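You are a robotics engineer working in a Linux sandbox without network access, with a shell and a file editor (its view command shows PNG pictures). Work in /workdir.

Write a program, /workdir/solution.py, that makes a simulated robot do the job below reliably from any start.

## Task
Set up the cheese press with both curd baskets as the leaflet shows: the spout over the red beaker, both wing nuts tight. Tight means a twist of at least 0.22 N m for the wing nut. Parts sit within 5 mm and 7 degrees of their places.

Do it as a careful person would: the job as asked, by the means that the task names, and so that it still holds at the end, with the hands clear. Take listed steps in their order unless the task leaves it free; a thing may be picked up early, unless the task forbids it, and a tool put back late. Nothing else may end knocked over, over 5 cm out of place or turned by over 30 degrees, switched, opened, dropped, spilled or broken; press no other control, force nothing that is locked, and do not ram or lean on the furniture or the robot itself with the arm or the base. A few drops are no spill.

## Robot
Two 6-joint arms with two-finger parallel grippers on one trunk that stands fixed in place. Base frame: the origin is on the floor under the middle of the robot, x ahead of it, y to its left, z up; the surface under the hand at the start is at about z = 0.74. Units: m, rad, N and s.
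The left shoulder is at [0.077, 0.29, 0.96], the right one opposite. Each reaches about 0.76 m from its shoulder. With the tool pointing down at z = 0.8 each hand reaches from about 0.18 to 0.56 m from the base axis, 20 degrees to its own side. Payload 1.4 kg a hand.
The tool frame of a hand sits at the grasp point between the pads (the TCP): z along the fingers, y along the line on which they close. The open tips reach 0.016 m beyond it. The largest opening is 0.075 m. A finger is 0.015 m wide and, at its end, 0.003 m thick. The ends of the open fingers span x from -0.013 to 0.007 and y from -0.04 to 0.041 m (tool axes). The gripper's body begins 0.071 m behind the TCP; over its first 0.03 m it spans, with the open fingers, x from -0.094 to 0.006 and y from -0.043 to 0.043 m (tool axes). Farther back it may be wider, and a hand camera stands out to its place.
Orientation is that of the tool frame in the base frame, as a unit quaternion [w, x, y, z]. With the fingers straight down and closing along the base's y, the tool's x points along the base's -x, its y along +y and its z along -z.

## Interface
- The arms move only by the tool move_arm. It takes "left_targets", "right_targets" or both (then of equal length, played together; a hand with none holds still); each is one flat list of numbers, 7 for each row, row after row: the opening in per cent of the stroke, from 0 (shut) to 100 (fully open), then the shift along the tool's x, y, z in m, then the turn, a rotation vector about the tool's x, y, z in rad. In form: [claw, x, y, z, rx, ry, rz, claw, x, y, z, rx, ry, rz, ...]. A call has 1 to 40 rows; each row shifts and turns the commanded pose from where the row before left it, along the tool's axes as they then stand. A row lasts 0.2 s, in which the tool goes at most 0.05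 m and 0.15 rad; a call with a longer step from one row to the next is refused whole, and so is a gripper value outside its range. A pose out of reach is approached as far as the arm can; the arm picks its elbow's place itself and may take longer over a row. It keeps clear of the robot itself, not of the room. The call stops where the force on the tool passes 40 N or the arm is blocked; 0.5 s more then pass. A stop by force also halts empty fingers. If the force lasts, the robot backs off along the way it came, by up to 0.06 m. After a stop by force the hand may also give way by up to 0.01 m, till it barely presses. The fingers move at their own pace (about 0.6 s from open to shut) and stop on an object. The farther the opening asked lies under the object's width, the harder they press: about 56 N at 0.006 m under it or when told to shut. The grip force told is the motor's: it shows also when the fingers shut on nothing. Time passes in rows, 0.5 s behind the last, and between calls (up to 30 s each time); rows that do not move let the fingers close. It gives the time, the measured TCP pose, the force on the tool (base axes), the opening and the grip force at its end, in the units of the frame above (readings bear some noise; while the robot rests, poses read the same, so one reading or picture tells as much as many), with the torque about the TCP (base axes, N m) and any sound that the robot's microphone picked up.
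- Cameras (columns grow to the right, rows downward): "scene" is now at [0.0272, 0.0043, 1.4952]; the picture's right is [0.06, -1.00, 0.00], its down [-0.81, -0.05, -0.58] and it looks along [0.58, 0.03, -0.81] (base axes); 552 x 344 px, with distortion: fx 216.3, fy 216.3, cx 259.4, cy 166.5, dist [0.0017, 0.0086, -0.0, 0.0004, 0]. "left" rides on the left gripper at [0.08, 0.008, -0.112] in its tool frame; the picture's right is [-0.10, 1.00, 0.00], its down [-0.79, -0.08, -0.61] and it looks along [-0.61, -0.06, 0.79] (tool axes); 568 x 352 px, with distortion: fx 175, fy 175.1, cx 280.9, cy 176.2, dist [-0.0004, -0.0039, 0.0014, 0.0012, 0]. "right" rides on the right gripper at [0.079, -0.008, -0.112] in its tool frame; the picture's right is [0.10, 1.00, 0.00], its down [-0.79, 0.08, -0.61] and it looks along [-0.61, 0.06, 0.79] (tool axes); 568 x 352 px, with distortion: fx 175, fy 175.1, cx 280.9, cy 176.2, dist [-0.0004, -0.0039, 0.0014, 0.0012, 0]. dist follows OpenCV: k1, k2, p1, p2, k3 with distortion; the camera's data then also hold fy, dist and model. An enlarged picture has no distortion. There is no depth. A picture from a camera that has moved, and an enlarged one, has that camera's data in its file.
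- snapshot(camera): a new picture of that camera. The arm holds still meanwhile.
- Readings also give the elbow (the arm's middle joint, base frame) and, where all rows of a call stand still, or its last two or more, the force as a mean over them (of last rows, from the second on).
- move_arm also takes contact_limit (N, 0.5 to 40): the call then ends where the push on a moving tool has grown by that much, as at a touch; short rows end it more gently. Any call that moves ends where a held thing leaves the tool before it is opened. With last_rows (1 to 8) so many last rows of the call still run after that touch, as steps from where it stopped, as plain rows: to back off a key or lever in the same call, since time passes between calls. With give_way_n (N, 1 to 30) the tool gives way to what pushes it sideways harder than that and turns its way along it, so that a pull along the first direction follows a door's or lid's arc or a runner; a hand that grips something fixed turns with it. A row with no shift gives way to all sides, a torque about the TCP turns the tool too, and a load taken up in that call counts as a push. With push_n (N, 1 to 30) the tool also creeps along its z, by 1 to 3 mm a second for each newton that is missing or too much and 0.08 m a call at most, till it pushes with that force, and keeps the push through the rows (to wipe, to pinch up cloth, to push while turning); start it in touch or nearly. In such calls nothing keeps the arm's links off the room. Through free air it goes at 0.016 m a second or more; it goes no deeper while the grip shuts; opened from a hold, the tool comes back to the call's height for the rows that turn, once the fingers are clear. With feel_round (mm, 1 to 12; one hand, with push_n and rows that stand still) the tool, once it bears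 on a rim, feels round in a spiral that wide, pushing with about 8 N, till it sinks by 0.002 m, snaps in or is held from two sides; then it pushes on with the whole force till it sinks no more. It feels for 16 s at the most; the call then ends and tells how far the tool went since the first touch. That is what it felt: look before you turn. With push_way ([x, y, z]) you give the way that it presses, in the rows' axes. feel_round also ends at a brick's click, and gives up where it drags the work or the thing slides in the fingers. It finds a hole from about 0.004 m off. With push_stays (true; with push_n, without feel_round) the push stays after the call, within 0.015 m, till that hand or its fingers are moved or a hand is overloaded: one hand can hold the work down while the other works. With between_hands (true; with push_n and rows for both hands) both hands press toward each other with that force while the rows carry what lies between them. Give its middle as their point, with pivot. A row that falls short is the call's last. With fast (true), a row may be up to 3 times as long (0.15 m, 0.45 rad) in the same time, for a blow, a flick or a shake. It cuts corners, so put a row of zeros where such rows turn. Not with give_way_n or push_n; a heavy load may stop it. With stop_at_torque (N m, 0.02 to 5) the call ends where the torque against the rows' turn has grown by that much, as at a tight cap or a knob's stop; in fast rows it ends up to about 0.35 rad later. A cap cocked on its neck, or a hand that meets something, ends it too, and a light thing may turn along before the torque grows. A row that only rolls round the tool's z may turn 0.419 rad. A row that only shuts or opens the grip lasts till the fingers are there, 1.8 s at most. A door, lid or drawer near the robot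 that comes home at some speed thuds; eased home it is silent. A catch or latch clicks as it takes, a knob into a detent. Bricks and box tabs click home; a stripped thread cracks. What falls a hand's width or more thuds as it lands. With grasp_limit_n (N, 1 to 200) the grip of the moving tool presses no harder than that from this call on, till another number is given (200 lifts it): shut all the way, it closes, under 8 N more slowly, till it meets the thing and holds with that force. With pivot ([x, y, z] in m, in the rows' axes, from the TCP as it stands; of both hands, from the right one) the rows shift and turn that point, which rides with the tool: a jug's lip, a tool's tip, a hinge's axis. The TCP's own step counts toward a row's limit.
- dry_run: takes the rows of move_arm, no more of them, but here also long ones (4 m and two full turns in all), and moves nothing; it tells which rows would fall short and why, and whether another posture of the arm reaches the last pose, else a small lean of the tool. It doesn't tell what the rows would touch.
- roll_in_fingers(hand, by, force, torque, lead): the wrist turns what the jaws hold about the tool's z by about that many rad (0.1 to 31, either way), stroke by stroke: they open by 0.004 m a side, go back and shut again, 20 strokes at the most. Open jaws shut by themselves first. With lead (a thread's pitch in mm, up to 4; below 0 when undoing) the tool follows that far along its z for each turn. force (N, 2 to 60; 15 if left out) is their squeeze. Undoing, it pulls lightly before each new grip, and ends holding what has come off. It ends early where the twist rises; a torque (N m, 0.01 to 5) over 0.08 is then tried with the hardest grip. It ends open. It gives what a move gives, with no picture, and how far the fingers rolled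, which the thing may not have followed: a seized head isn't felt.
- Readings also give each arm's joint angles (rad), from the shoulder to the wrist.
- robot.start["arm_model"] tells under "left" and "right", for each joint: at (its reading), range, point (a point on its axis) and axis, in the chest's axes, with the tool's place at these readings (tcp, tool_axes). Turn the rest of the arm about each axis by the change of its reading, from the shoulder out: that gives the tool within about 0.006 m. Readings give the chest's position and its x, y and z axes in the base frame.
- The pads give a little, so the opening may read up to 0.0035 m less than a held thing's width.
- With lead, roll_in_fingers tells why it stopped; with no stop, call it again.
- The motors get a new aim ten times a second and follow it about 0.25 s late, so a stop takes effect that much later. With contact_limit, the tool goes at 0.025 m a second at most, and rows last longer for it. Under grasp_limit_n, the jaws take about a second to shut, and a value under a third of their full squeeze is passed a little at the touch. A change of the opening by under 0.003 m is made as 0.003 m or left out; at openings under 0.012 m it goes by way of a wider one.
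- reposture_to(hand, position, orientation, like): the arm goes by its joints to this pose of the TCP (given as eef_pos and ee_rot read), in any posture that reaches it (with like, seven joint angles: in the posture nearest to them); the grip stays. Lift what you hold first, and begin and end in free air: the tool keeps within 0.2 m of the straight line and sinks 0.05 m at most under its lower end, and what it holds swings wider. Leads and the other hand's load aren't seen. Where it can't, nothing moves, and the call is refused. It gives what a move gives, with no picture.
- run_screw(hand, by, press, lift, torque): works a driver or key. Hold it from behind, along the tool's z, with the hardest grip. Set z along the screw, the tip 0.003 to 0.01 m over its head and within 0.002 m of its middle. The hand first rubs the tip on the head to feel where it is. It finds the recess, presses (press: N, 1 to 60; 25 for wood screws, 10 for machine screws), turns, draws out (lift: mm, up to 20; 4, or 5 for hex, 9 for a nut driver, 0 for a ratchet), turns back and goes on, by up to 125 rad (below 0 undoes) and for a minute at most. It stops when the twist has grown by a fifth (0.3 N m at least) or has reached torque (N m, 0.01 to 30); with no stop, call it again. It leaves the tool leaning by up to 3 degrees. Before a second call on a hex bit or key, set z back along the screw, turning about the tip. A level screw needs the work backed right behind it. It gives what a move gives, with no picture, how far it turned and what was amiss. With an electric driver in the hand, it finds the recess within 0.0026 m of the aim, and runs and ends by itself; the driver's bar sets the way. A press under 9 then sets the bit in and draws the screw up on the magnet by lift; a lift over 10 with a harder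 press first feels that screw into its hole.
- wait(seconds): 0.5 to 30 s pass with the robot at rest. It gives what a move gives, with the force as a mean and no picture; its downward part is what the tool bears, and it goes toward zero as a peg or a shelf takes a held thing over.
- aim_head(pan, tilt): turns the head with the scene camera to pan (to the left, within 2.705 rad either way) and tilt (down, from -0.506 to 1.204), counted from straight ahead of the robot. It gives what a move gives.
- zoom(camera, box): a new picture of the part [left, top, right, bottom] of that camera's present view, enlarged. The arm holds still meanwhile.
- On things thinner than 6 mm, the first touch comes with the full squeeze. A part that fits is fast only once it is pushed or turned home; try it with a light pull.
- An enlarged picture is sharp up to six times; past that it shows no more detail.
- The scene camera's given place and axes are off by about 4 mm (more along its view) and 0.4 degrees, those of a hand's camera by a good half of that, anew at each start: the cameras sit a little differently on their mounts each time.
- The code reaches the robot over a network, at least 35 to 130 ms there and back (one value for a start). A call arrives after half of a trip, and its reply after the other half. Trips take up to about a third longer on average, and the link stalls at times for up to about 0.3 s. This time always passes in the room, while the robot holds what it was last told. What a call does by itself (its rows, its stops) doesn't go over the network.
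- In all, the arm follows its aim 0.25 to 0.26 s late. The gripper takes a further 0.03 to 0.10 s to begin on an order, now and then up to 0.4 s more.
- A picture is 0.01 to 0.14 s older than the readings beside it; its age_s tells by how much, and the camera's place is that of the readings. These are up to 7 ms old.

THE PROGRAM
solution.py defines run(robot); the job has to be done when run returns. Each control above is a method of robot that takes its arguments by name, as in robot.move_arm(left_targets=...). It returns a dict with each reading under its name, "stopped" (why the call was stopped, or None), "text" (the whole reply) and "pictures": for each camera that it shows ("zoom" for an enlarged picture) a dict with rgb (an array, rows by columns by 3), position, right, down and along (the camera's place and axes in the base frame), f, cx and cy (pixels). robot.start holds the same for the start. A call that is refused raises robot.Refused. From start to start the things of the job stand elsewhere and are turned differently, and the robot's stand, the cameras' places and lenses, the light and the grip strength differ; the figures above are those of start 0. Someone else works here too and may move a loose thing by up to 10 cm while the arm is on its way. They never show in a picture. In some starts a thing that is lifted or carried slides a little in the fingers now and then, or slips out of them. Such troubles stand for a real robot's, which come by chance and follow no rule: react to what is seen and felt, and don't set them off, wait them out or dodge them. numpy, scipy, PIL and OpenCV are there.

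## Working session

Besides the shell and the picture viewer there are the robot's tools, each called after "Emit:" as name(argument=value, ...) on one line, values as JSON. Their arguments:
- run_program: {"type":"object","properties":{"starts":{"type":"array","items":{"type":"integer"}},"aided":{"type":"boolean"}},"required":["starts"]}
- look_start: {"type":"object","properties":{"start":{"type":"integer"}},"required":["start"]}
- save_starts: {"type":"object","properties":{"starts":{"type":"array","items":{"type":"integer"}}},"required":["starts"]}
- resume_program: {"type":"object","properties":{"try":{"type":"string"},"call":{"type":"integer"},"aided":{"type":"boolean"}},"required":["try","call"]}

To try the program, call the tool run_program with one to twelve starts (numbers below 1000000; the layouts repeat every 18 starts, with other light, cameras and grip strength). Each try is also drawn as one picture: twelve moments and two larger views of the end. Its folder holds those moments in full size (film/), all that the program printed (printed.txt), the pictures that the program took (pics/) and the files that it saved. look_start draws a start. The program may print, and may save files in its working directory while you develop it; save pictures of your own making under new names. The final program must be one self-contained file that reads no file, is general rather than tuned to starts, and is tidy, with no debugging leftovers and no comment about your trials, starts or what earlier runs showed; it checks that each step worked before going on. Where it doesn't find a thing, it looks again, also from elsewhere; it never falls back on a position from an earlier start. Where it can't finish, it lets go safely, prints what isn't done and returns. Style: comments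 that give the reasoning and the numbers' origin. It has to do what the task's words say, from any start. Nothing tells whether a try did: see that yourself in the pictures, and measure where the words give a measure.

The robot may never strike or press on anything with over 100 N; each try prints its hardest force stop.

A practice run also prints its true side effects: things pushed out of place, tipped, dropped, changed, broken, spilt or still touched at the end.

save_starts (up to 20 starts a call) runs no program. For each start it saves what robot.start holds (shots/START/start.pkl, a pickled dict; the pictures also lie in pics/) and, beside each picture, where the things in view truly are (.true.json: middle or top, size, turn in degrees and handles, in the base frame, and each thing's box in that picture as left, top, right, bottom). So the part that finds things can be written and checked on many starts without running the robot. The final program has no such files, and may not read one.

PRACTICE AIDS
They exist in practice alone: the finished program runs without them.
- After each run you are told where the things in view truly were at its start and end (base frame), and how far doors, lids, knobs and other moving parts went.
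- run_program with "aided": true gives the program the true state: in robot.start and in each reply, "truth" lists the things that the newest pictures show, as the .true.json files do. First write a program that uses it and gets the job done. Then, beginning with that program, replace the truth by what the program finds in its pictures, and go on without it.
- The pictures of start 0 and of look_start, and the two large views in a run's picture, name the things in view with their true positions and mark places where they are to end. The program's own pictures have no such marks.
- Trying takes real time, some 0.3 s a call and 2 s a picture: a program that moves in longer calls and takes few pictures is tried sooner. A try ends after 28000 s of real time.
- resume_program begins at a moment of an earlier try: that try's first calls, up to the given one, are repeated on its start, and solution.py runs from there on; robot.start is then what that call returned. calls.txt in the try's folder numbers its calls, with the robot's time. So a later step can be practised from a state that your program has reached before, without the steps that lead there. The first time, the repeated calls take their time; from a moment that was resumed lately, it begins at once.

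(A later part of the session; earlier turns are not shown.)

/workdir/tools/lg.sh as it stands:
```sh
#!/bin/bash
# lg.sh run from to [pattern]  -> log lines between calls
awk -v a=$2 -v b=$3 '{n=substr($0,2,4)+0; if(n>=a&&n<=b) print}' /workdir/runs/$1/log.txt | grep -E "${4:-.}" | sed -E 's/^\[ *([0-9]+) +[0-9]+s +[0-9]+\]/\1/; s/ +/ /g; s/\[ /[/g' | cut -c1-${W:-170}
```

Emit:
run_program(starts=[126,118,128,108,110,100,90,92,82,129,124,72], aided=true)

```text
start 126: the program ran to its end; ended at 2083 s after 1702 calls; force stops 0; side effects: none; picture: runs/054_start126/film.png
truly, at the start (base frame, m): press base middle [0.414, 0.154, 0.851], turned 92.0 degrees; whey beaker middle [0.192, 0.127, 0.756], turned -53.0 degrees; spouted tray middle [0.246, -0.07, 0.749], turned -87.0 degrees; drip plate middle [0.447, -0.055, 0.752], turned -87.0 degrees; curd basket middle [0.268, 0.376, 0.766], turned 147.0 degrees; wooden follower middle [0.269, 0.523, 0.756], turned 83.0 degrees; curd basket middle [0.433, 0.396, 0.766], turned 158.0 degrees; wooden follower middle [0.464, 0.53, 0.756], turned 156.0 degrees; press bar middle [0.336, -0.304, 0.749], turned 12.0 degrees; steel washer middle [0.341, -0.194, 0.757], turned -102.0 degrees; steel washer middle [0.387, -0.204, 0.757], turned -102.0 degrees; wing nut middle [0.536, -0.1, 0.748], turned 101.0 degrees; wing nut middle [0.232, -0.171, 0.756], turned 33.0 degrees; parts board middle [0.317, -0.189, 0.748], turned -102.0 degrees; leaflet middle [0.727, 0.244, 0.873], turned -107.0 degrees
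truly, at the end (base frame, m): press base middle [0.411, 0.162, 0.851], turned 88.0 degrees; whey beaker middle [0.47, 0.161, 0.779], turned -95.0 degrees; spouted tray middle [0.398, 0.163, 0.806], turned 88.0 degrees; drip plate middle [0.385, 0.161, 0.867], turned -73.0 degrees; curd basket middle [0.387, 0.163, 0.891], turned 171.0 degrees; wooden follower middle [0.385, 0.162, 0.845], turned 61.0 degrees; curd basket middle [0.385, 0.162, 0.827], turned 60.0 degrees; wooden follower middle [0.386, 0.162, 0.909], turned 143.0 degrees; press bar middle [0.386, 0.163, 0.934], turned 88.0 degrees; steel washer middle [0.39, 0.251, 0.944], turned -7.0 degrees; steel washer middle [0.382, 0.075, 0.944], turned -133.0 degrees; wing nut middle [0.39, 0.251, 0.957], turned 103.0 degrees; wing nut middle [0.383, 0.075, 0.957], turned 85.0 degrees
Trouble: a tray is not found.
Trouble: the left arm was stopped in row 6 (left hand): the held thing left the tool; the commanded pose is now the measured one.
The press is set up.

start 118: the program ran to its end; ended at 2146 s after 1642 calls; force stops 0; side effects: none; picture: runs/054_start118/film.png
truly, at the start (base frame, m): press base middle [0.331, 0.072, 0.851], turned -88.0 degrees; whey beaker middle [0.506, 0.132, 0.756], turned -121.0 degrees; spouted tray middle [0.229, -0.134, 0.749], turned -105.0 degrees; drip plate middle [0.536, -0.047, 0.752], turned -83.0 degrees; curd basket middle [0.253, 0.281, 0.766], turned 4.0 degrees; wooden follower middle [0.288, 0.457, 0.756], turned -136.0 degrees; curd basket middle [0.471, 0.31, 0.766], turned 65.0 degrees; wooden follower middle [0.526, 0.464, 0.756], turned 173.0 degrees; press bar middle [0.404, -0.439, 0.749], turned 138.0 degrees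; steel washer middle [0.452, -0.165, 0.757], turned -84.0 degrees; steel washer middle [0.498, -0.16, 0.757], turned -84.0 degrees; wing nut middle [0.18, 0.112, 0.748], turned 65.0 degrees; wing nut middle [0.431, -0.292, 0.748], turned 162.0 degrees; parts board middle [0.427, -0.168, 0.748], turned -84.0 degrees; leaflet middle [0.725, 0.17, 0.873], turned -86.0 degrees
truly, at the end (base frame, m): press base middle [0.33, 0.071, 0.851], turned -89.0 degrees; whey beaker middle [0.272, 0.071, 0.779], turned 173.0 degrees; spouted tray middle [0.344, 0.072, 0.807], turned -89.0 degrees; drip plate middle [0.355, 0.072, 0.867], turned -47.0 degrees; curd basket middle [0.355, 0.073, 0.892], turned 150.0 degrees; wooden follower middle [0.355, 0.071, 0.846], turned 115.0 degrees; curd basket middle [0.355, 0.072, 0.828], turned -37.0 degrees; wooden follower middle [0.356, 0.073, 0.91], turned 113.0 degrees; press bar middle [0.354, 0.072, 0.935], turned -88.0 degrees; steel washer middle [0.355, -0.017, 0.945], turned -126.0 degrees; steel washer middle [0.353, 0.159, 0.945], turned -96.0 degrees; wing nut middle [0.142, 0.092, 0.748], turned 155.0 degrees; wing nut middle [0.356, -0.017, 0.958], turned 154.0 degrees
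Trouble: the fingers missed the wing nut.
Trouble: the bar is not where it was.
Trouble: neither arm can bring the wing nut to its place.
Trouble: neither arm can bring the wing nut to its place.
Trouble: neither arm can bring the wing nut to its place.
Trouble: neither arm can bring the wing nut to its place.
Trouble: neither arm can bring the wing nut to its place.
Trouble: neither arm can bring the wing nut to its place.
Trouble: neither arm can bring the wing nut to its place.
Trouble: neither arm can bring the wing nut to its place.
Trouble: neither arm can bring the wing nut to its place.
Trouble: neither arm can bring the wing nut to its place.
Given up: ten tries have failed.
Not done: the wing nut is not in place; the wing nuts are not tight.

start 128: the program ran to its end; ended at 1793 s after 1602 calls; force stops 0; side effects: none; picture: runs/054_start128/film.png
truly, at the start (base frame, m): press base middle [0.368, 0.137, 0.851], turned 178.0 degrees; whey beaker middle [0.335, 0.47, 0.756], turned 92.0 degrees; spouted tray middle [0.24, -0.052, 0.749], turned -98.0 degrees; drip plate middle [0.421, -0.04, 0.752], turned -86.0 degrees; curd basket middle [0.361, 0.315, 0.766], turned 88.0 degrees; wooden follower middle [0.247, 0.615, 0.756], turned -179.0 degrees; curd basket middle [0.463, 0.475, 0.766], turned -121.0 degrees; wooden follower middle [0.514, 0.318, 0.756], turned -112.0 degrees; press bar middle [0.425, -0.355, 0.749], turned 6.0 degrees; steel washer middle [0.373, -0.194, 0.757], turned -92.0 degrees; steel washer middle [0.42, -0.195, 0.757], turned -92.0 degrees; wing nut middle [0.187, 0.05, 0.748], turned 147.0 degrees; wing nut middle [0.591, -0.121, 0.748], turned -75.0 degrees; parts board middle [0.348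, -0.193, 0.748], turned -92.0 degrees; leaflet middle [0.706, 0.182, 0.873], turned -93.0 degrees
truly, at the end (base frame, m): press base middle [0.367, 0.14, 0.851], turned 178.0 degrees; whey beaker middle [0.37, 0.199, 0.779], turned 50.0 degrees; spouted tray middle [0.366, 0.126, 0.807], turned 178.0 degrees; drip plate middle [0.368, 0.117, 0.866], turned -102.0 degrees; curd basket middle [0.367, 0.115, 0.827], turned 73.0 degrees; wooden follower middle [0.368, 0.116, 0.845], turned 69.0 degrees; curd basket middle [0.367, 0.115, 0.891], turned -156.0 degrees; wooden follower middle [0.368, 0.115, 0.909], turned 146.0 degrees; press bar middle [0.366, 0.115, 0.934], turned -2.0 degrees; steel washer middle [0.454, 0.113, 0.944], turned -73.0 degrees; steel washer middle [0.279, 0.118, 0.943], turned -102.0 degrees; wing nut middle [0.279, 0.119, 0.956], turned -110.0 degrees; wing nut middle [0.455, 0.113, 0.956], turned 133.0 degrees
The press is set up.

start 108: the program ran to its end; ended at 1757 s after 1558 calls; force stops 0; side effects: none; picture: runs/054_start108/film.png
truly, at the start (base frame, m): press base middle [0.414, 0.154, 0.851], turned 92.0 degrees; whey beaker middle [0.192, 0.127, 0.756], turned -53.0 degrees; spouted tray middle [0.246, -0.07, 0.749], turned -87.0 degrees; drip plate middle [0.447, -0.055, 0.752], turned -87.0 degrees; curd basket middle [0.268, 0.376, 0.766], turned 147.0 degrees; wooden follower middle [0.269, 0.523, 0.756], turned 83.0 degrees; curd basket middle [0.433, 0.396, 0.766], turned 158.0 degrees; wooden follower middle [0.464, 0.53, 0.756], turned 156.0 degrees; press bar middle [0.336, -0.304, 0.749], turned 12.0 degrees; steel washer middle [0.341, -0.194, 0.757], turned -102.0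 degrees; steel washer middle [0.387, -0.204, 0.757], turned -102.0 degrees; wing nut middle [0.536, -0.1, 0.748], turned 101.0 degrees; wing nut middle [0.232, -0.171, 0.756], turned 33.0 degrees; parts board middle [0.317, -0.189, 0.748], turned -102.0 degrees
truly, at the end (base frame, m): press base middle [0.414, 0.154, 0.851], turned 92.0 degrees; whey beaker middle [0.473, 0.156, 0.779], turned -112.0 degrees; spouted tray middle [0.4, 0.154, 0.806], turned 92.0 degrees; drip plate middle [0.389, 0.153, 0.867], turned -79.0 degrees; curd basket middle [0.391, 0.154, 0.891], turned -65.0 degrees; wooden follower middle [0.39, 0.153, 0.845], turned 65.0 degrees; curd basket middle [0.39, 0.152, 0.827], turned 65.0 degrees; wooden follower middle [0.39, 0.153, 0.909], turned 138.0 degrees; press bar middle [0.39, 0.154, 0.934], turned 92.0 degrees; steel washer middle [0.386, 0.241, 0.944], turned -39.0 degrees; steel washer middle [0.392, 0.065, 0.944], turned -130.0 degrees; wing nut middle [0.386, 0.241, 0.956], turned 46.0 degrees; wing nut middle [0.394, 0.065, 0.957], turned 118.0 degrees
Trouble: the basket is not where it was.
The press is set up.

start 110: the program ran to its end; ended at 1796 s after 1680 calls; force stops 0; side effects: none; picture: runs/054_start110/film.png
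truly, at the start (base frame, m): press base middle [0.368, 0.137, 0.851], turned 178.0 degrees; whey beaker middle [0.335, 0.47, 0.756], turned 92.0 degrees; spouted tray middle [0.24, -0.052, 0.749], turned -98.0 degrees; drip plate middle [0.421, -0.04, 0.752], turned -86.0 degrees; curd basket middle [0.361, 0.315, 0.766], turned 88.0 degrees; wooden follower middle [0.247, 0.615, 0.756], turned -179.0 degrees; curd basket middle [0.463, 0.475, 0.766], turned -121.0 degrees; wooden follower middle [0.514, 0.318, 0.756], turned -112.0 degrees; press bar middle [0.425, -0.355, 0.749], turned 6.0 degrees; steel washer middle [0.373, -0.194, 0.757], turned -92.0 degrees; steel washer middle [0.42, -0.195, 0.757], turned -92.0 degrees; wing nut middle [0.187, 0.05, 0.748], turned 147.0 degrees; wing nut middle [0.591, -0.121, 0.748], turned -75.0 degrees; parts board middle [0.348, -0.193, 0.748], turned -92.0 degrees; leaflet middle [0.706, 0.182, 0.873], turned -93.0 degrees
truly, at the end (base frame, m): press base middle [0.367, 0.139, 0.851], turned 178.0 degrees; whey beaker middle [0.37, 0.197, 0.779], turned 50.0 degrees; spouted tray middle [0.367, 0.125, 0.807], turned 178.0 degrees; drip plate middle [0.367, 0.113, 0.866], turned -91.0 degrees; curd basket middle [0.366, 0.113, 0.827], turned 71.0 degrees; wooden follower middle [0.366, 0.112, 0.845], turned 69.0 degrees; curd basket middle [0.367, 0.115, 0.891], turned 178.0 degrees; wooden follower middle [0.369, 0.115, 0.909], turned 156.0 degrees; press bar middle [0.367, 0.114, 0.934], turned -2.0 degrees; steel washer middle [0.454, 0.112, 0.944], turned -64.0 degrees; steel washer middle [0.278, 0.118, 0.943], turned -99.0 degrees; wing nut middle [0.454, 0.112, 0.956], turned 58.0 degrees; wing nut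 middle [0.279, 0.118, 0.956], turned -45.0 degrees
Trouble: the fingers met something on their way round the wing nut.
The press is set up.

start 100: the program ran to its end; ended at 1870 s after 1688 calls; force stops 0; side effects: none; picture: runs/054_start100/film.png
truly, at the start (base frame, m): press base middle [0.331, 0.072, 0.851], turned -88.0 degrees; whey beaker middle [0.506, 0.132, 0.756], turned -121.0 degrees; spouted tray middle [0.229, -0.134, 0.749], turned -105.0 degrees; drip plate middle [0.536, -0.047, 0.752], turned -83.0 degrees; curd basket middle [0.253, 0.281, 0.766], turned 4.0 degrees; wooden follower middle [0.288, 0.457, 0.756], turned -136.0 degrees; curd basket middle [0.47, 0.31, 0.766], turned 65.0 degrees; wooden follower middle [0.526, 0.464, 0.756], turned 173.0 degrees; press bar middle [0.404, -0.439, 0.749], turned 138.0 degrees; steel washer middle [0.452, -0.165, 0.757], turned -84.0 degrees; steel washer middle [0.498, -0.16, 0.757], turned -84.0 degrees; wing nut middle [0.18, 0.112, 0.748], turned 65.0 degrees; wing nut middle [0.431, -0.292, 0.748], turned 162.0 degrees; parts board middle [0.427, -0.167, 0.748], turned -84.0 degrees
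truly, at the end (base frame, m): press base middle [0.33, 0.071, 0.851], turned -89.0 degrees; whey beaker middle [0.272, 0.07, 0.779], turned -137.0 degrees; spouted tray middle [0.344, 0.071, 0.806], turned -89.0 degrees; drip plate middle [0.353, 0.074, 0.867], turned -47.0 degrees; curd basket middle [0.354, 0.072, 0.891], turned 145.0 degrees; wooden follower middle [0.353, 0.074, 0.845], turned 115.0 degrees; curd basket middle [0.354, 0.073, 0.827], turned 160.0 degrees; wooden follower middle [0.354, 0.071, 0.909], turned 98.0 degrees; press bar middle [0.354, 0.071, 0.934], turned -90.0 degrees; steel washer middle [0.354, -0.016, 0.944], turned -106.0 degrees; steel washer middle [0.353, 0.16, 0.944], turned -99.0 degrees; wing nut middle [0.355, -0.016, 0.957], turned 51.0 degrees; wing nut middle [0.353, 0.16, 0.956], turned 151.0 degrees
Trouble: the left arm was stopped in row 6 (left hand): the held thing left the tool; the commanded pose is now the measured one.
Trouble: the left arm was stopped in row 4 (left hand): the held thing left the tool; the commanded pose is now the measured one.
The press is set up.

start 90: the program ran to its end; ended at 1901 s after 1639 calls; force stops 0; side effects: none; picture: runs/054_start90/film.png
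truly, at the start (base frame, m): press base middle [0.414, 0.154, 0.851], turned 92.0 degrees; whey beaker middle [0.192, 0.127, 0.756], turned -53.0 degrees; spouted tray middle [0.247, -0.07, 0.749], turned -87.0 degrees; drip plate middle [0.447, -0.055, 0.752], turned -87.0 degrees; curd basket middle [0.268, 0.376, 0.766], turned 147.0 degrees; wooden follower middle [0.269, 0.523, 0.756], turned 83.0 degrees; curd basket middle [0.433, 0.396, 0.766], turned 158.0 degrees; wooden follower middle [0.464, 0.53, 0.756], turned 156.0 degrees; press bar middle [0.336, -0.303, 0.749], turned 12.0 degrees; steel washer middle [0.341, -0.194, 0.757], turned -102.0 degrees; steel washer middle [0.387, -0.204, 0.757], turned -102.0 degrees; wing nut middle [0.536, -0.1, 0.748], turned 101.0 degrees; wing nut middle [0.232, -0.17, 0.756], turned 33.0 degrees; parts board middle [0.317, -0.188, 0.748], turned -102.0 degrees
truly, at the end (base frame, m): press base middle [0.413, 0.155, 0.851], turned 92.0 degrees; whey beaker middle [0.472, 0.157, 0.779], turned -75.0 degrees; spouted tray middle [0.4, 0.154, 0.806], turned 92.0 degrees; drip plate middle [0.388, 0.153, 0.867], turned -83.0 degrees; curd basket middle [0.39, 0.153, 0.891], turned -54.0 degrees; wooden follower middle [0.389, 0.153, 0.845], turned 105.0 degrees; curd basket middle [0.389, 0.153, 0.827], turned 69.0 degrees; wooden follower middle [0.39, 0.152, 0.909], turned 128.0 degrees; press bar middle [0.39, 0.154, 0.934], turned 92.0 degrees; steel washer middle [0.387, 0.241, 0.944], turned -51.0 degrees; steel washer middle [0.393, 0.065, 0.944], turned -130.0 degrees; wing nut middle [0.386, 0.242, 0.957], turned 107.0 degrees; wing nut middle [0.393, 0.066, 0.957], turned 142.0 degrees
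Trouble: the left arm was stopped in row 6 (left hand): the held thing left the tool; the commanded pose is now the measured one.
Trouble: the tray is not where it was.
The press is set up.

start 92: the program ran to its end; ended at 2017 s after 1666 calls; force stops 0; side effects: none; picture: runs/054_start92/film.png
truly, at the start (base frame, m): press base middle [0.368, 0.137, 0.851], turned 178.0 degrees; whey beaker middle [0.335, 0.47, 0.756], turned 92.0 degrees; spouted tray middle [0.239, -0.052, 0.749], turned -98.0 degrees; drip plate middle [0.421, -0.04, 0.752], turned -86.0 degrees; curd basket middle [0.361, 0.315, 0.766], turned 88.0 degrees; wooden follower middle [0.247, 0.615, 0.756], turned -179.0 degrees; curd basket middle [0.464, 0.475, 0.766], turned -121.0 degrees; wooden follower middle [0.514, 0.318, 0.756], turned -112.0 degrees; press bar middle [0.424, -0.355, 0.749], turned 6.0 degrees; steel washer middle [0.373, -0.194, 0.757], turned -92.0 degrees; steel washer middle [0.42, -0.196, 0.757], turned -92.0 degrees; wing nut middle [0.187, 0.05, 0.748], turned 147.0 degrees; wing nut middle [0.591, -0.121, 0.748], turned -75.0 degrees; parts board middle [0.348, -0.193, 0.748], turned -92.0 degrees
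truly, at the end (base frame, m): press base middle [0.367, 0.139, 0.851], turned 178.0 degrees; whey beaker middle [0.37, 0.197, 0.779], turned 50.0 degrees; spouted tray middle [0.367, 0.126, 0.807], turned 178.0 degrees; drip plate middle [0.365, 0.115, 0.866], turned -132.0 degrees; curd basket middle [0.367, 0.115, 0.827], turned 71.0 degrees; wooden follower middle [0.366, 0.114, 0.845], turned 68.0 degrees; curd basket middle [0.366, 0.114, 0.891], turned 180.0 degrees; wooden follower middle [0.366, 0.115, 0.909], turned 156.0 degrees; press bar middle [0.367, 0.114, 0.934], turned -2.0 degrees; steel washer middle [0.454, 0.11, 0.944], turned -76.0 degrees; steel washer middle [0.278, 0.118, 0.943], turned -104.0 degrees; wing nut middle [0.278, 0.118, 0.956], turned -135.0 degrees; wing nut middle [0.454, 0.111, 0.956], turned -168.0 degrees
Trouble: a tray is not found.
The press is set up.

start 82: the program ran to its end; ended at 1731 s after 1595 calls; force stops 0; side effects: none; picture: runs/054_start82/film.png
truly, at the start (base frame, m): press base middle [0.331, 0.072, 0.851], turned -88.0 degrees; whey beaker middle [0.506, 0.132, 0.756], turned -121.0 degrees; spouted tray middle [0.229, -0.134, 0.749], turned -105.0 degrees; drip plate middle [0.536, -0.047, 0.752], turned -83.0 degrees; curd basket middle [0.253, 0.281, 0.766], turned 4.0 degrees; wooden follower middle [0.288, 0.457, 0.756], turned -136.0 degrees; curd basket middle [0.47, 0.31, 0.766], turned 65.0 degrees; wooden follower middle [0.526, 0.464, 0.756], turned 173.0 degrees; press bar middle [0.404, -0.439, 0.749], turned 138.0 degrees; steel washer middle [0.452, -0.165, 0.757], turned -84.0 degrees; steel washer middle [0.498, -0.16, 0.757], turned -84.0 degrees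; wing nut middle [0.18, 0.112, 0.748], turned 65.0 degrees; wing nut middle [0.431, -0.292, 0.748], turned 162.0 degrees; parts board middle [0.427, -0.167, 0.748], turned -84.0 degrees
truly, at the end (base frame, m): press base middle [0.33, 0.071, 0.851], turned -89.0 degrees; whey beaker middle [0.272, 0.07, 0.779], turned -134.0 degrees; spouted tray middle [0.342, 0.071, 0.806], turned -89.0 degrees; drip plate middle [0.355, 0.073, 0.867], turned -50.0 degrees; curd basket middle [0.355, 0.073, 0.891], turned 149.0 degrees; wooden follower middle [0.356, 0.072, 0.845], turned 115.0 degrees; curd basket middle [0.355, 0.072, 0.827], turned 12.0 degrees; wooden follower middle [0.355, 0.072, 0.909], turned 123.0 degrees; press bar middle [0.354, 0.072, 0.934], turned -90.0 degrees; steel washer middle [0.354, -0.017, 0.944], turned -117.0 degrees; steel washer middle [0.353, 0.159, 0.944], turned -99.0 degrees; wing nut middle [0.355, -0.017, 0.957], turned 32.0 degrees; wing nut middle [0.353, 0.159, 0.956], turned 151.0 degrees
The press is set up.

start 129: the program ran to its end; ended at 1868 s after 1623 calls; force stops 0; side effects: none; picture: runs/054_start129/film.png
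truly, at the start (base frame, m): press base middle [0.505, 0.175, 0.851], turned 89.0 degrees; whey beaker middle [0.309, 0.168, 0.756], turned -13.0 degrees; spouted tray middle [0.344, -0.066, 0.749], turned -85.0 degrees; drip plate middle [0.575, -0.042, 0.752], turned -128.0 degrees; curd basket middle [0.325, 0.278, 0.766], turned 147.0 degrees; wooden follower middle [0.311, 0.425, 0.756], turned 173.0 degrees; curd basket middle [0.46, 0.368, 0.766], turned -91.0 degrees; wooden follower middle [0.511, 0.544, 0.756], turned -16.0 degrees; press bar middle [0.433, -0.304, 0.749], turned -157.0 degrees; steel washer middle [0.456, -0.187, 0.757], turned -99.0 degrees; steel washer middle [0.502, -0.194, 0.757], turned -99.0 degrees; wing nut middle [0.298, -0.193, 0.748], turned -86.0 degrees; wing nut middle [0.607, -0.166, 0.748], turned -25.0 degrees; parts board middle [0.431, -0.183, 0.748], turned -99.0 degrees
truly, at the end (base frame, m): press base middle [0.505, 0.175, 0.851], turned 90.0 degrees; whey beaker middle [0.565, 0.173, 0.779], turned 77.0 degrees; spouted tray middle [0.492, 0.175, 0.806], turned 90.0 degrees; drip plate middle [0.482, 0.175, 0.867], turned -119.0 degrees; curd basket middle [0.481, 0.176, 0.891], turned 83.0 degrees; wooden follower middle [0.481, 0.175, 0.845], turned 102.0 degrees; curd basket middle [0.481, 0.175, 0.827], turned -155.0 degrees; wooden follower middle [0.482, 0.176, 0.909], turned -56.0 degrees; press bar middle [0.482, 0.175, 0.934], turned 89.0 degrees; steel washer middle [0.481, 0.263, 0.944], turned 9.0 degrees; steel washer middle [0.481, 0.088, 0.944], turned -112.0 degrees; wing nut middle [0.48, 0.087, 0.956], turned 68.0 degrees; wing nut middle [0.482, 0.263, 0.957], turned 115.0 degrees
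Trouble: the left arm was stopped in row 6 (left hand): the held thing left the tool; the commanded pose is now the measured one.
The press is set up.

start 124: the program ran to its end; ended at 1706 s after 1599 calls; force stops 0; side effects: none; picture: runs/054_start124/film.png
truly, at the start (base frame, m): press base middle [0.495, 0.032, 0.851], turned 4.0 degrees; whey beaker middle [0.286, 0.049, 0.756], turned -23.0 degrees; spouted tray middle [0.303, -0.157, 0.749], turned -84.0 degrees; drip plate middle [0.459, -0.155, 0.752], turned -177.0 degrees; curd basket middle [0.304, 0.227, 0.766], turned -7.0 degrees; wooden follower middle [0.359, 0.384, 0.756], turned -135.0 degrees; curd basket middle [0.426, 0.245, 0.766], turned -92.0 degrees; wooden follower middle [0.565, 0.255, 0.756], turned 6.0 degrees; press bar middle [0.382, -0.427, 0.749], turned 23.0 degrees; steel washer middle [0.425, -0.289, 0.757], turned -71.0 degrees; steel washer middle [0.469, -0.273, 0.757], turned -71.0 degrees; wing nut middle [0.609, -0.236, 0.748], turned 96.0 degrees; wing nut middle [0.259, -0.319, 0.748], turned 27.0 degrees; parts board middle [0.401, -0.297, 0.748], turned -71.0 degrees
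truly, at the end (base frame, m): press base middle [0.462, 0.037, 0.851], turned -5.0 degrees; whey beaker middle [0.457, -0.023, 0.779], turned -18.0 degrees; spouted tray middle [0.464, 0.049, 0.806], turned -5.0 degrees; drip plate middle [0.464, 0.057, 0.867], turned -135.0 degrees; curd basket middle [0.463, 0.057, 0.891], turned 78.0 degrees; wooden follower middle [0.463, 0.057, 0.845], turned -110.0 degrees; curd basket middle [0.464, 0.058, 0.827], turned -77.0 degrees; wooden follower middle [0.464, 0.058, 0.909], turned -20.0 degrees; press bar middle [0.464, 0.06, 0.934], turned -5.0 degrees; steel washer middle [0.551, 0.052, 0.944], turned 12.0 degrees; steel washer middle [0.376, 0.068, 0.944], turned 22.0 degrees; wing nut middle [0.376, 0.068, 0.956], turned 53.0 degrees; wing nut middle [0.552, 0.053, 0.957], turned -177.0 degrees
Trouble: the basket is not where it was.
The press is set up.

start 72: the program ran to its end; ended at 2043 s after 1937 calls; force stops 0; side effects: none; picture: runs/054_start72/film.png
truly, at the start (base frame, m): press base middle [0.414, 0.154, 0.851], turned 92.0 degrees; whey beaker middle [0.192, 0.127, 0.756], turned -53.0 degrees; spouted tray middle [0.246, -0.07, 0.749], turned -87.0 degrees; drip plate middle [0.447, -0.055, 0.752], turned -87.0 degrees; curd basket middle [0.268, 0.376, 0.766], turned 147.0 degrees; wooden follower middle [0.269, 0.523, 0.756], turned 83.0 degrees; curd basket middle [0.433, 0.396, 0.766], turned 158.0 degrees; wooden follower middle [0.464, 0.53, 0.756], turned 156.0 degrees; press bar middle [0.336, -0.304, 0.749], turned 12.0 degrees; steel washer middle [0.341, -0.194, 0.757], turned -102.0 degrees; steel washer middle [0.387, -0.204, 0.757], turned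 -102.0 degrees; wing nut middle [0.536, -0.1, 0.748], turned 101.0 degrees; wing nut middle [0.232, -0.171, 0.756], turned 33.0 degrees; parts board middle [0.317, -0.189, 0.748], turned -102.0 degrees
truly, at the end (base frame, m): press base middle [0.414, 0.154, 0.851], turned 92.0 degrees; whey beaker middle [0.474, 0.158, 0.779], turned -91.0 degrees; spouted tray middle [0.4, 0.154, 0.806], turned 92.0 degrees; drip plate middle [0.39, 0.153, 0.867], turned -80.0 degrees; curd basket middle [0.389, 0.154, 0.891], turned -57.0 degrees; wooden follower middle [0.39, 0.153, 0.845], turned 85.0 degrees; curd basket middle [0.389, 0.153, 0.827], turned 63.0 degrees; wooden follower middle [0.388, 0.154, 0.909], turned 138.0 degrees; press bar middle [0.389, 0.153, 0.934], turned 92.0 degrees; steel washer middle [0.392, 0.065, 0.944], turned -39.0 degrees; steel washer middle [0.386, 0.242, 0.944], turned -60.0 degrees; wing nut middle [0.386, 0.241, 0.957], turned 101.0 degrees; wing nut middle [0.393, 0.066, 0.957], turned -105.0 degrees
Trouble: the right arm was stopped in row 4 (right hand): the held thing left the tool; the commanded pose is now the measured one.
The press is set up.
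```

```bash
cd /workdir; W=170 tools/lg.sh 054_start118 0 2000 ">> move|TROUBLE|== moved|lose|make_way" | head -70
```

```text
107 >> lose tray
139 >> lose wing nut
141 >> move wing nut [0.167 0.116 0.75 ] left pinch 9R cost 20.0 lean -20 tilt 90 roll 1 to AWAY
156 !! TROUBLE the fingers missed the wing nut @ pick_up:394 < move:364
172 >> lose wing nut
230 >> lose wing nut
235 >> move beaker [0.505 0.127 0.74 ] left pinch 1 cost 1.0 lean 10 tilt 0 roll -0 to press [0.272 0.066 0.762] tilt 1
277 == moved beaker off seat [-1.7 0.3 1.9] [0.1 0.2 30. ] | est-true [-0.1 -3.6 1.3] true [0.272, 0.071, 0.779] tilt 0 yaw 173.0
278 >> move tray [0.237 -0.141 0.741] left pinch 0 cost 0.9 lean 10 tilt 0 roll 0 to press [0.354 0.068 0.798] tilt 1
315 == moved tray off seat [-0.5 0.1 0.6] [0. 0. -0.1] | est-true [-0.9 -3.7 0.5] true [0.345, 0.072, 0.807] tilt 0 yaw -88.0
316 >> move basket [0.469 0.305 0.74 ] left pinch 0 cost 0.4 lean -0 tilt 0 roll -0 to press [0.354 0.068 0.802] tilt 1
358 == moved basket off seat [-1.2 0.6 0.8] [0.2 0.1 -19.9] | est-true [-1.2 -3.8 1.2] true [0.356, 0.073, 0.828] tilt 0 yaw -37.0
359 >> move follower [0.287 0.453 0.74 ] left pinch 0 cost 0.7 lean 10 tilt 0 roll -0 to press [0.355 0.069 0.83 ] tilt 1
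409 == moved follower off seat [0.2 -0.1 1.3] [-0.2 0. -20.2] | est-true [-0.8 -3.7 2. ] true [0.355, 0.072, 0.846] tilt 0 yaw 116.0
410 >> move drip plate [0.534 -0.052 0.74 ] right pinch 0 cost 0.6 lean -0 tilt 0 roll -0 to press [0.354 0.068 0.856] tilt 1
463 == moved drip plate off seat [-0.7 0. 0.2] [0.1 -0. 120.1] | est-true [-0.4 -3.8 1.5] true [0.355, 0.073, 0.867] tilt 0 yaw -46.0
464 >> move basket [0.252 0.277 0.74 ] left pinch 0 cost 0.5 lean -0 tilt 1 roll -0 to press [0.355 0.069 0.867] tilt 1
512 == moved basket off seat [-0.7 1.4 0.7] [0.2 -0.1 -119.9] | est-true [0.1 -3.9 1.3] true [0.356, 0.073, 0.892] tilt 0 yaw 151.0
513 >> move follower [0.523 0.458 0.74 ] left pinch 0 cost 0.8 lean 10 tilt 0 roll -0 to press [0.356 0.069 0.895] tilt 1
562 == moved follower off seat [-0.8 1.1 0.8] [-0. -0.1 30. ] | est-true [-0. -3.5 1.8] true [0.356, 0.073, 0.91] tilt 0 yaw 114.0
564 >> move bar [0.403 -0.446 0.74 ] right pinch 1 cost 1.1 lean 20 tilt 0 roll -0 to press [0.355 0.069 0.927] tilt 1
570 !! TROUBLE the bar is not where it was @ pick_up:387 < move:364
574 >> lose bar
588 >> lose bar
592 >> move bar [0.314 -0.445 0.742] right pinch 0 cost 1.9 lean 20 tilt 1 roll 0 to press [0.355 0.069 0.927] tilt 1
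656 == moved bar off seat [-0.1 -0. -0.1] [0.4 0.3 0.1] | est-true [0.4 -3.5 0.8] true [0.355, 0.073, 0.935] tilt 0 yaw -88.0
657 >> move washer [0.497 -0.165 0.756] right pinch 0 cost 2.6 lean 35 tilt 0 roll 0 to press [0.352 0.157 0.944] tilt 1
749 == moved washer off seat [0. -0. -0.] [0.1 0.2 80. ] | est-true [0.3 -3.5 0.5] true [0.353, 0.16, 0.945] tilt 0 yaw -96.0
750 >> move washer [0.451 -0.17 0.756] right pinch 0 cost 1.9 lean 20 tilt 0 roll 0 to press [0.358 -0.019 0.945] tilt 1
828 == moved washer off seat [0.1 -0.1 0. ] [-0.3 -0. 60. ] | est-true [0.5 -3.8 0.9] true [0.357, -0.016, 0.945] tilt 0 yaw -125.0
829 >> move wing nut [0.426 -0.309 0.748] right pinch 1 cost 3.5 lean -25 tilt 90 roll -0 to chassis [0.429 -0.309 0.74 ] tilt 0
865 == moved wing nut off seat [-0.2 1.3 -0. ] [0.6 -0.1 179.2] | est-true [-0.6 -5.5 0.5] true [0.43, -0.302, 0.751] tilt 0 yaw 166.0
866 >> move wing nut [0.429 -0.307 0.74 ] right pinch 0 cost 0.7 lean 15 tilt 0 roll 0 to press [0.358 -0.019 0.953] tilt 1
918 == moved wing nut off seat [-0. -0. 0.5] [-0.3 0.8 -135. ] | est-true [0.4 -3.1 0.8] true [0.358, -0.016, 0.964] tilt 0 yaw 137.0
1142 !! TROUBLE neither arm can bring the wing nut to its place @ plan:360 < fill:647
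1145 >> lose wing nut
1205 !! TROUBLE neither arm can bring the wing nut to its place @ plan:360 < fill:647
1208 >> lose wing nut
1248 !! TROUBLE neither arm can bring the wing nut to its place @ plan:360 < fill:647
1251 >> lose wing nut
1283 !! TROUBLE neither arm can bring the wing nut to its place @ plan:360 < fill:647
1286 >> lose wing nut
1357 !! TROUBLE neither arm can bring the wing nut to its place @ plan:360 < fill:647
1360 >> lose wing nut
1426 !! TROUBLE neither arm can bring the wing nut to its place @ plan:360 < fill:647
1429 >> lose wing nut
1481 !! TROUBLE neither arm can bring the wing nut to its place @ plan:360 < fill:647
1485 >> lose wing nut
1539 !! TROUBLE neither arm can bring the wing nut to its place @ plan:360 < fill:647
1542 >> lose wing nut
1597 >> lose wing nut
1601 !! TROUBLE neither arm can bring the wing nut to its place @ plan:360 < fill:647
1604 >> lose wing nut
1641 !! TROUBLE neither arm can bring the wing nut to its place @ plan:360 < fill:647
```

```bash
cd /workdir; W=190 tools/lg.sh 054_start118 60 236 | grep -v "fit scene" | cut -c1-190 | head -90
```

```text
60 fit right press n=272 sc=0.75 d=[14.9 29. 18.6] [3.3 -3.5 -0.5] chi=1.9 sig=[34.2 35.7 20.1]
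61 travel right to [0.399 -0.016 1.068] q [0.63 0.14 -0.13 -0.58 0.47 1.87]
64 fit right press n=482 sc=0.73 d=[-3.9 1.9 1.1] [0.3 0.3 -0.1] chi=1.3 sig=[4.3 5.5 2.2]
65 travel right to [0.236 0.023 1.023] q [1.11 -0.16 0.34 -0.86 -0.25 -1.32]
68 fit right press n=251 sc=0.75 d=[1.2 -0.1 2.6] [0.1 -0.4 -0.3] chi=1.9 sig=[3.7 3.6 2.3]
69 travel right to [0.28 -0.11 0.987] q [0.56 -0.17 0.4 -0.67 0.43 0.44]
70 fit right press n=338 sc=0.71 d=[-0.8 -1.5 -2.2] [-0.2 0.4 0. ] chi=2.1 sig=[1.7 2. 1.6]
71 travel right to [0.268 0.02 1.047] q [1.17 0.38 -0.48 -0.2 -0.21 0.36]
77 fit right press n=421 sc=0.71 d=[2.1 1.1 3.3] [0.1 -0.3 0.2] chi=2.5 sig=[2.2 1.7 1.6]
78 travel right to [0.385 -0.091 0.894] q [0.39 0.39 0.18 -0.74 0.73 1.19]
81 fit right press n=369 sc=0.74 d=[-1.6 0.3 -0.9] [0.1 0.3 -0.1] chi=1.9 sig=[1.3 2.2 1.4]
81 calibrate right dq [-0.7 0.4 0.1 4. 0.9 1.2] foot [15.7 -1. 1. ] | est-true [0.2 -3.9 2.6] true [0.331, 0.072, 0.851] tilt 0 yaw -88.0
81 >> survey 
82 travel right to [0.098 -0.596 1.062] q [-1.49 0.01 -0.1 -0.3 0.01 0. ]
95 find scene tray MISSING [[0.536, -0.039, 0.744], [0.259, -0.155, 0.744], [0.187, -0.123, 0.744], [0.608, -0.071, 0.744]]
95 >> peek tray
96 travel right to [0.291 0.003 0.903] q [1.07 0.39 0.07 -0.59 0.01 1.37]
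104 find right tray [0.236 -0.138 0.74 ] tilt 0 | est-true [-2.7 -1. 0.3] true [0.229, -0.134, 0.749] tilt 0 yaw -105.0
107 find right drip plate MISSING [[0.418, 0.726, 0.75], [0.269, 0.726, 0.75], [0.209, 0.748, 0.75]]
107 >> lose tray
108 travel right to [0.288 -0.155 0.857] q [0.35 0.34 0.44 -0.61 0.16 -1.1 ]
109 fit right tray n=275 sc=0.73 d=[-2. -5. 0.3] [-0. 0.5 -0.1] chi=0.9 sig=[6.4 6.3 3.2]
109 fit right tray n=275 sc=0.73 d=[-2. -5. 0.3] [-0.1 0.5 -0.1] chi=0.9 sig=[6.4 6.3 3.2]
109 match right tray 1 poses True tilt 1 | est-true [-4.3 -5.6 0.7] true [0.229, -0.134, 0.749] tilt 0 yaw -105.0
110 travel right to [0.098 -0.598 1.061] q [-1.49 0.01 -0.09 -0.31 0. -0. ]
120 find scene drip plate [0.535 -0.052 0.74 ] tilt 0 | est-true [-1.4 -4.9 0.5] true [0.536, -0.047, 0.752] tilt 0 yaw -83.0
122 find scene bar [0.404 -0.445 0.74 ] tilt 0 | est-true [-0.4 -5.9 0. ] true [0.404, -0.439, 0.749] tilt 0 yaw 138.0
125 find scene follower [0.287 0.453 0.74 ] tilt 0 | est-true [-0.6 -3.9 0. ] true [0.288, 0.457, 0.756] tilt 0 yaw -136.0
127 find scene follower [0.524 0.459 0.74 ] tilt 0 | est-true [-1.8 -5.2 -0. ] true [0.526, 0.464, 0.756] tilt 0 yaw 173.0
128 find scene parts board [0.426 -0.172 0.74 ] tilt 0 
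129 find scene beaker [0.505 0.127 0.74 ] tilt 0 | est-true [-1. -4.6 -0. ] true [0.506, 0.132, 0.756] tilt 0 yaw -121.0
130 find scene washer [0.451 -0.169 0.756] tilt 0 | est-true [-1. -4.5 0. ] true [0.452, -0.165, 0.757] tilt 0 yaw -84.0
131 find scene washer [0.498 -0.164 0.756] tilt 0 | est-true [-0.1 -4.2 -0. ] true [0.498, -0.16, 0.757] tilt 0 yaw -84.0
132 find scene wing nut [0.427 -0.309 0.748] tilt 90 | est-true [-0.9 -5.6 0.4] true [0.431, -0.292, 0.748] tilt 90 yaw 162.0
133 find scene wing nut MISSING [[0.19, 0.123, 0.749]]
133 >> peek wing nut
134 travel right to [0.246 0.095 0.928] q [1.16 0.31 0.12 -0.89 0.29 1.39]
139 find right wing nut [0.166 0.116 0.749] tilt 91 | est-true [-3.9 -0.8 0.5] true [0.18, 0.112, 0.748] tilt 90 yaw 65.0
139 >> lose wing nut
140 travel right to [0.263 0.159 0.876] q [1.23 0.81 -0.49 -0.7 -0.02 0.38]
141 fit right wing nut n=152 sc=0.79 d=[1.5 -0.2 1.7] [-0.5 -0.1 0.2] chi=0.6 sig=[6.3 3.2 6.2]
141 fit right wing nut n=152 sc=0.79 d=[1.5 -0.2 1.7] [-0.5 -0.1 0.2] chi=0.6 sig=[6.3 3.2 6.2]
141 match right wing nut 1 poses True tilt 90 | est-true [-2.5 -1. 2.1] true [0.18, 0.112, 0.748] tilt 90 yaw 65.0
141 >> move wing nut [0.167 0.116 0.75 ] left pinch 9R cost 20.0 lean -20 tilt 90 roll 1 to AWAY
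142 travel right to [0.098 -0.597 1.061] q [-1.49 -0. -0.09 -0.31 -0. -0. ]
143 travel left to [0.194 0.111 0.809] q [-0.73 0.39 0.63 -0.83 -0.18 0.66]
144 settle left miss [-0.2 1.5 -2.6] 0.34
145 fit left wing nut n=125 sc=0.83 d=[0.2 -6.1 -1.7] [-0.8 0.2 -0. ] chi=3.0 sig=[1.9 1.5 2.4]
146 settle left miss [-0.3 1.5 -2.1] 0.36
147 fit left wing nut n=28 sc=0.88 d=[-0.3 -0.4 -0.3] [-0.2 0.1 0. ] chi=1.8 sig=[0.4 0.6 0.5]
149 settle left miss [0.5 -0.1 -1.9] 0.10
155 lower left above -1.1 miss [1.4 -0.1 1.1] F [-3.0, 2.9, 3.1]
156 grip left 0.0 -> 0.0 13.2N
156 !! TROUBLE the fingers missed the wing nut @ pick_up:394 < move:364
156 >> recover 
156 >> clear_hands 
157 grip left 58.0 -> 58.0 0.0N
159 travel left to [0.102 0.59 1.061] q [1.5 -0. -0.1 -0.29 -0. 0. ]
163 SPOUT turned 16.0
172 >> lose wing nut
172 >> survey 
181 find scene wing nut MISSING []
181 >> peek wing nut
182 travel right to [0.249 0.123 0.9 ] q [1.23 0.63 -0.29 -0.59 0.16 1.33]
189 find right wing nut MISSING [[0.141, 0.087, 0.748]]
190 travel right to [0.101 -0.599 1.062] q [-1.49 0.01 -0.1 -0.3 0. 0. ]
191 travel left to [0.201 0.662 0.89 ] q [1.15 0.41 0.08 -0.62 -0.05 -1.55]
196 find left wing nut MISSING [[0.404, -0.255, 0.748]]
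197 travel left to [0.239 -0.011 0.934] q [-1.16 -0.17 0.7 -1.16 -0.11 -1.71]
204 find left wing nut MISSING [[0.151, 0.078, 0.749]]
205 travel left to [0.24 -0.177 0.97 ] q [-1.17 0.55 -0.37 -0.63 -0.48 -1.66]
209 find left wing nut MISSING []
209 locate 3 sights False [0.158 0.087 0.748] | est-true [12.8 -16.2 0.3] true [0.142, 0.092, 0.748] tilt 90 yaw 155.0
210 travel left to [0.101 0.592 1.061] q [1.5 -0. -0.1 -0.3 -0. -0. ]
211 travel right to [0.249 -0.515 0.871] q [-0.77 0.54 0.11 -0.36 -0.02 0.73]
217 find right wing nut MISSING []
217 locate 3 sights False [0.158 0.087 0.748] | est-true [12.8 -16.2 0.3] true [0.142, 0.092, 0.748] tilt 90 yaw 155.0
218 travel right to [0.101 -0.598 1.061] q [-1.49 0. -0.09 -0.3 0.01 0. ]
219 travel left to [0.264 0.085 0.907] q [-1.05 0.15 0.37 -0.54 0.08 -1.42]
224 find left wing nut MISSING [[0.156, 0.084, 0.749]]
224 locate 4 sights False [0.16 0.087 0.748] | est-true [9.8 -13.3 0.3] true [0.142, 0.092, 0.748] tilt 90 yaw 155.0
225 travel left to [0.442 0.427 0.853] q [0.19 0.93 -0.53 -0.14 0.11 -1.12]
230 find left wing nut [0.133 0.079 0.748] tilt 91 | est-true [-4.2 -2.7 0.1] true [0.142, 0.092, 0.748] tilt 90 yaw 155.0
230 >> lose wing nut
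231 travel left to [0.1 0.593 1.063] q [1.5 0.01 -0.11 -0.29 0. -0.01]
232 travel right to [0.234 0.043 0.924] q [1. 0.38 0.03 -0.6 0.57 1.14]
235 fit right wing nut n=85 sc=0.69 d=[-1. 0.9 -0.5] [1.4 0.9 0.5] chi=0.6 sig=[6.1 3.5 6.2]
235 fit right wing nut n=85 sc=0.69 d=[-1. 1. -0.4] [1.3 1.1 0.5] chi=0.6 sig=[6.1 3.5 6.2]
235 match right wing nut 1 poses True tilt 90 | est-true [-5.5 -1.6 -0.5] true [0.142, 0.092, 0.748] tilt 90 yaw 155.0
235 >> fill beaker
```

```bash
cd /workdir; cat src/s7_grasps.py
```

```text
# ---------------------------------------------------------------------------- grasps
# A tool that points straight down reaches only 0.37 m at the rods' height, so every pinch comes
# in many leans about its closing line, which stays level.

LEANS = np.r_[-50:30:10, 30:61:5] * DEG
HOVER = 0.04    # the hand comes and goes by this much straight up


def aloft(tool, height):
    """The tool raised; right at the shoulder plate it also comes forward, clear of its edge."""
    forward = max(height - 0.02, 0) / 2 * (tool[..., 0, 3] < 0.195)
    return rise(height) @ shift(np.multiply.outer(forward, [1, 0, 0])) @ tool


def toppled(thing, pose):
    """Whether its wall would curve over the fingers' way down, so that they come along its axis."""
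    return thing.model in TOPPLED and tilt(pose) > 30 * DEG


class Pinch:
    """A family of grasps on one kind of part, as tool poses in the part's axes.

    tools has one row for each turn that leaves the part looking the same, so a part taken by
    one entry of a column may be set down by any other.  widths (mm) bound the opening that
    tells of a good hold.  A scraping pinch first sets the fingertips on the table.  A rough one
    leaves it to chance how the part comes to lie in the fingers.
    """

    def __init__(self, model, tools, symmetry, widths, opening, force=200, burden=0, scrapes=False,
                 rough=False):
        self.widths, self.opening = np.multiply(widths, MM), opening * MM
        self.force, self.burden, self.scrapes, self.rough = force, burden, scrapes or rough, rough
        balls = hand_balls(self.opening)
        tools = tools.reshape(-1, 4, 4)
        free = [(model.distance(carry(tool, balls[:, :3])) - balls[:, 3]).min() > 1 * MM
                for tool in tools]
        self.turns = spin(Z, np.arange(symmetry) * 2 * np.pi / symmetry)[:, None]
        self.tools = self.turns @ tools[free]

    def fits(self, width):
        return self.widths[0] < width < self.widths[1]


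def pinches_at(places, floor, headings=(0,)):
    """Tool poses over the places (mm), with the fingers' lowest corner at the floor's height."""
    leaning = spin(Y, -LEANS) @ DOWN @ shift(-PAD)
    leaning = rise(floor * MM - carry(leaning, TIP_CORNERS)[..., 2].min(1)) @ leaning
    places = shift([(x * MM, y * MM, 0) for x, y in places])
    return places[:, None, None] @ spin(Z, np.multiply(headings, DEG))[:, None] @ leaning


def rim_pinch(model, radius, floor, symmetry=36, **options):
    tools = pinches_at([(0, radius)], floor, (0, 180))
    if symmetry == 1:
        tools = spin(Z, np.arange(0, 360, 10) * DEG)[:, None, None, None] @ tools
    return Pinch(model, tools, symmetry, (0.3, 8), 18, **options)


def all_round(height, line, overlap):
    """Tool poses all round a closing line at this height (mm) on the nut's axis.

    The fingertips reach by overlap (mm) beyond that line.  A nut that lies is pinched near
    whichever corner of the fingertips is then the lower one.
    """
    tools = rise(height * MM) @ line @ spin(Y, np.arange(0, 360, 5) * DEG)[:, None]
    lower = tools[..., 1, 0] * np.sign(tools[..., 1, 2])    # the sine of the lean
    return tools @ shift(np.multiply.outer(np.interp(lower, [-0.3, 0, 0.3], [2, 0, -4]),
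                                           [MM, 0, 0]) - [0, 0, (16 - overlap) * MM])


ACROSS_WINGS, ALONG_THREAD = spin(Z, np.pi / 2), spin(X, np.array([[[90]], [[-90]]]) * DEG)
PINCHES = {
    BEAKER: [Pinch(BEAKER, pinches_at([(0, 0)], 16), 36, (39, 47), 60, force=15),
             rim_pinch(BEAKER, 21, 22, force=15, burden=0.5),
             Pinch(BEAKER, rise(17 * MM) @ spin(Y, np.r_[40:120:15, -40:-120:-15] * DEG)
                   @ shift(-PAD), 36, (39, 47), 60, force=15, burden=2)],    # for when it lies
    TRAY: [rim_pinch(TRAY, 53.7, 7, symmetry=1)],
    PLATE: [rim_pinch(PLATE, 53.7, 14)],
    BASKET: [rim_pinch(BASKET, 46, 36)],
    FOLLOWER: [Pinch(FOLLOWER, pinches_at([(0, 0)], 15), 36, (37, 46), 58)],
    BAR: [Pinch(BAR, pinches_at([(-x, 0), (x, 0)], 4), 2, (30, 37), 52, burden=(x / 45) ** 2)
          for x in (5, 20, 40, 60)],
    WASHER: [Pinch(WASHER, pinches_at([(0, 0)], -4), 36, (18, 26), 36, force=25),
             Pinch(WASHER, pinches_at([(0, 0)], 1.5), 36, (18, 26), 36, force=25, burden=3,
                   scrapes=True)],
    NUT: [Pinch(NUT, all_round(15.5, ACROSS_WINGS, 10), 2, (38, 47), 58, force=35),
          Pinch(NUT, all_round(15.5, ACROSS_WINGS, 5.5), 2, (38, 47), 58, force=35, burden=1),
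          Pinch(NUT, all_round(14, ACROSS_WINGS, 3), 2, (38, 47), 58, force=35, burden=4),
          Pinch(NUT, all_round(10, ALONG_THREAD, 5.5), 2, (8, 24), 42, force=35, burden=2)]}
# For a small part that none of these reaches: from any side, and if need be with less overlap.
ROUGH = {model: [Pinch(model, pinches_at({(-aside, 0), (aside, 0)}, model.core[2] / MM - depth), 24,
                       (2, 47), opening, force=35, burden=aside / 2 + 7 - depth, rough=True)
                 for aside, depth in product((0, 6), (7, 4, 1.5))]
         for model, opening in ((NUT, 58), (WASHER, 38))}


def hand_room(world, arm, joints, opening, ignore, caution):
    """The hand's clearance from all but one thing; negative where it would touch the table."""
    centres, radii = arm.balls(joints, opening)
    # The fingertips are placed to a millimetre; parts farther from them need more room.
    radii = radii + caution * np.r_[(0.016 - hand_balls(0)[:, 2]) / 20, [0.01] * 10].clip(0, 0.01)
    room = np.full(len(joints), -1.0)
    above = (centres[..., 2] - radii).min(1) > TABLE
    room[above] = world.clearance(centres[above], radii,
                                  [thing for thing in world.things if thing is not ignore])
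    # The robot checks the commanded pose, which leads the tool by some millimetres.
    own = arm.own_room(joints[room > 0], opening) - (3 + 6 * caution) * MM
    room[room > 0] = np.minimum(room[room > 0], own)
    return room


def hand_costs(world, arm, tools, opening, ignore, hover, caution=1):
    """How awkward each tool pose is, by reach, room, lean and view; infinite if it will not do."""
    shape, tools = tools.shape[:-2], tools.reshape(-1, 4, 4)
    costs = np.full(len(tools), np.inf)
    joints = arm.solve(np.stack([aloft(tools, height) for height in sorted({0, hover / 2, hover})]))
    slack, room = leeway(joints).min(0), np.full(len(tools), FAR)
    fit = np.flatnonzero(slack > 0.04 * caution)
    for level in joints:
        room[fit] = np.minimum(room[fit],
                               hand_room(world, arm, level[fit], opening, ignore, caution))
        fit = fit[room[fit] > 1 * MM]
    lean = np.arccos(-tools[fit, 2, 2].clip(-1, 1))
    eyes = carry(aloft(tools[fit], hover / 2), arm.camera.local[:3, 3])
    blind = CHASSIS.hides(tools[fit, :3, 3] - [0.01, 0, TABLE], eyes - [0.01, 0, TABLE])
    costs[fit] = (0.06 / slack[fit] + 3 * MM / room[fit] + lean ** 2
                  + 0.3 * (tools[fit, 2, 0] > 0.1) + 3 * blind)
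    return costs.reshape(shape)


def best_tools(world, arm, thing, pose, tools, opening, hover=HOVER, caution=1, tips=(0,),
               spins=(0,)):
    """With the part at this pose: the cost of the best entry in each column, and that entry.

    The part may also be tipped about the closing line by any of the tips, and turned about its
    own axis by any of the spins (degrees).
    """
    tips = np.multiply(tips, DEG)[:, None, None]
    tipping = nudge(tips[..., None] * tools[..., :3, 1] @ np.eye(3, 6, 3))
    tools = spin(Z, np.multiply(spins, DEG))[:, None, None, None] @ tipping @ tools
    costs = hand_costs(world, arm, pose @ tools, opening, thing, hover, caution) + 10 * tips ** 2
    if toppled(thing, pose):
        costs += hand_costs(world, arm, pose @ rise(HOVER) @ tools, opening, thing, 0, caution) / 4
    costs = costs.reshape(-1, costs.shape[-1])
    best = costs.argmin(0), np.arange(costs.shape[1])
    return costs[best], tools.reshape(*costs.shape, 4, 4)[best]


class Station:
    """A pose of a part, with the best grasp of each column there, for both arms."""

    def __init__(self, world, thing, pose, burden=0, pinches=PINCHES, **freedom):
        self.costs, self.tools = {}, {}
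        for key in product(world.arms, pinches[thing.model]):
            arm, pinch = key
            costs, self.tools[key] = best_tools(world, arm, thing, pose, pinch.tools, pinch.opening,
                                                **freedom)
            # After a trouble, chance has a say, so that the same grasp is not tried forever.
            whim = world.troubles * (RANDOM.random() + RANDOM.random(len(costs)) / 2) / 2
            self.costs[key] = costs + (pinch.burden + burden) / 2 + whim

    def least(self):
        return min(costs.min() for costs in self.costs.values())


class Carry:
    """The cheapest grasp that takes a part from one station to another."""

    def __init__(self, start, end):
        totals = {key: start.costs[key] + end.costs[key] for key in start.costs}
        key = self.arm, self.pinch = min(totals, key=lambda key: totals[key].min())
        column = totals[key].argmin()
        self.cost, self.tool = totals[key][column], start.tools[key][column]


HAND_OVER = 4   # the cost of one more grasp, on the scale of hand_costs


def next_station(start, spots, end, toll):
    """The cost of the cheapest way from start to end by any of the spots, and its next station.

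    The way without any spot costs a toll.
    """
    stations = [start, *spots, end]
    costs = np.array([np.concatenate(list(station.costs.values())) for station in stations])
    legs = np.array([(row + costs).min(1) for row in costs]) + HAND_OVER
    legs[-1, 0] += toll
    total, before = dijkstra(legs, indices=len(stations) - 1, return_predecessors=True)
    return total[0], stations[max(before[0], 0)]
```

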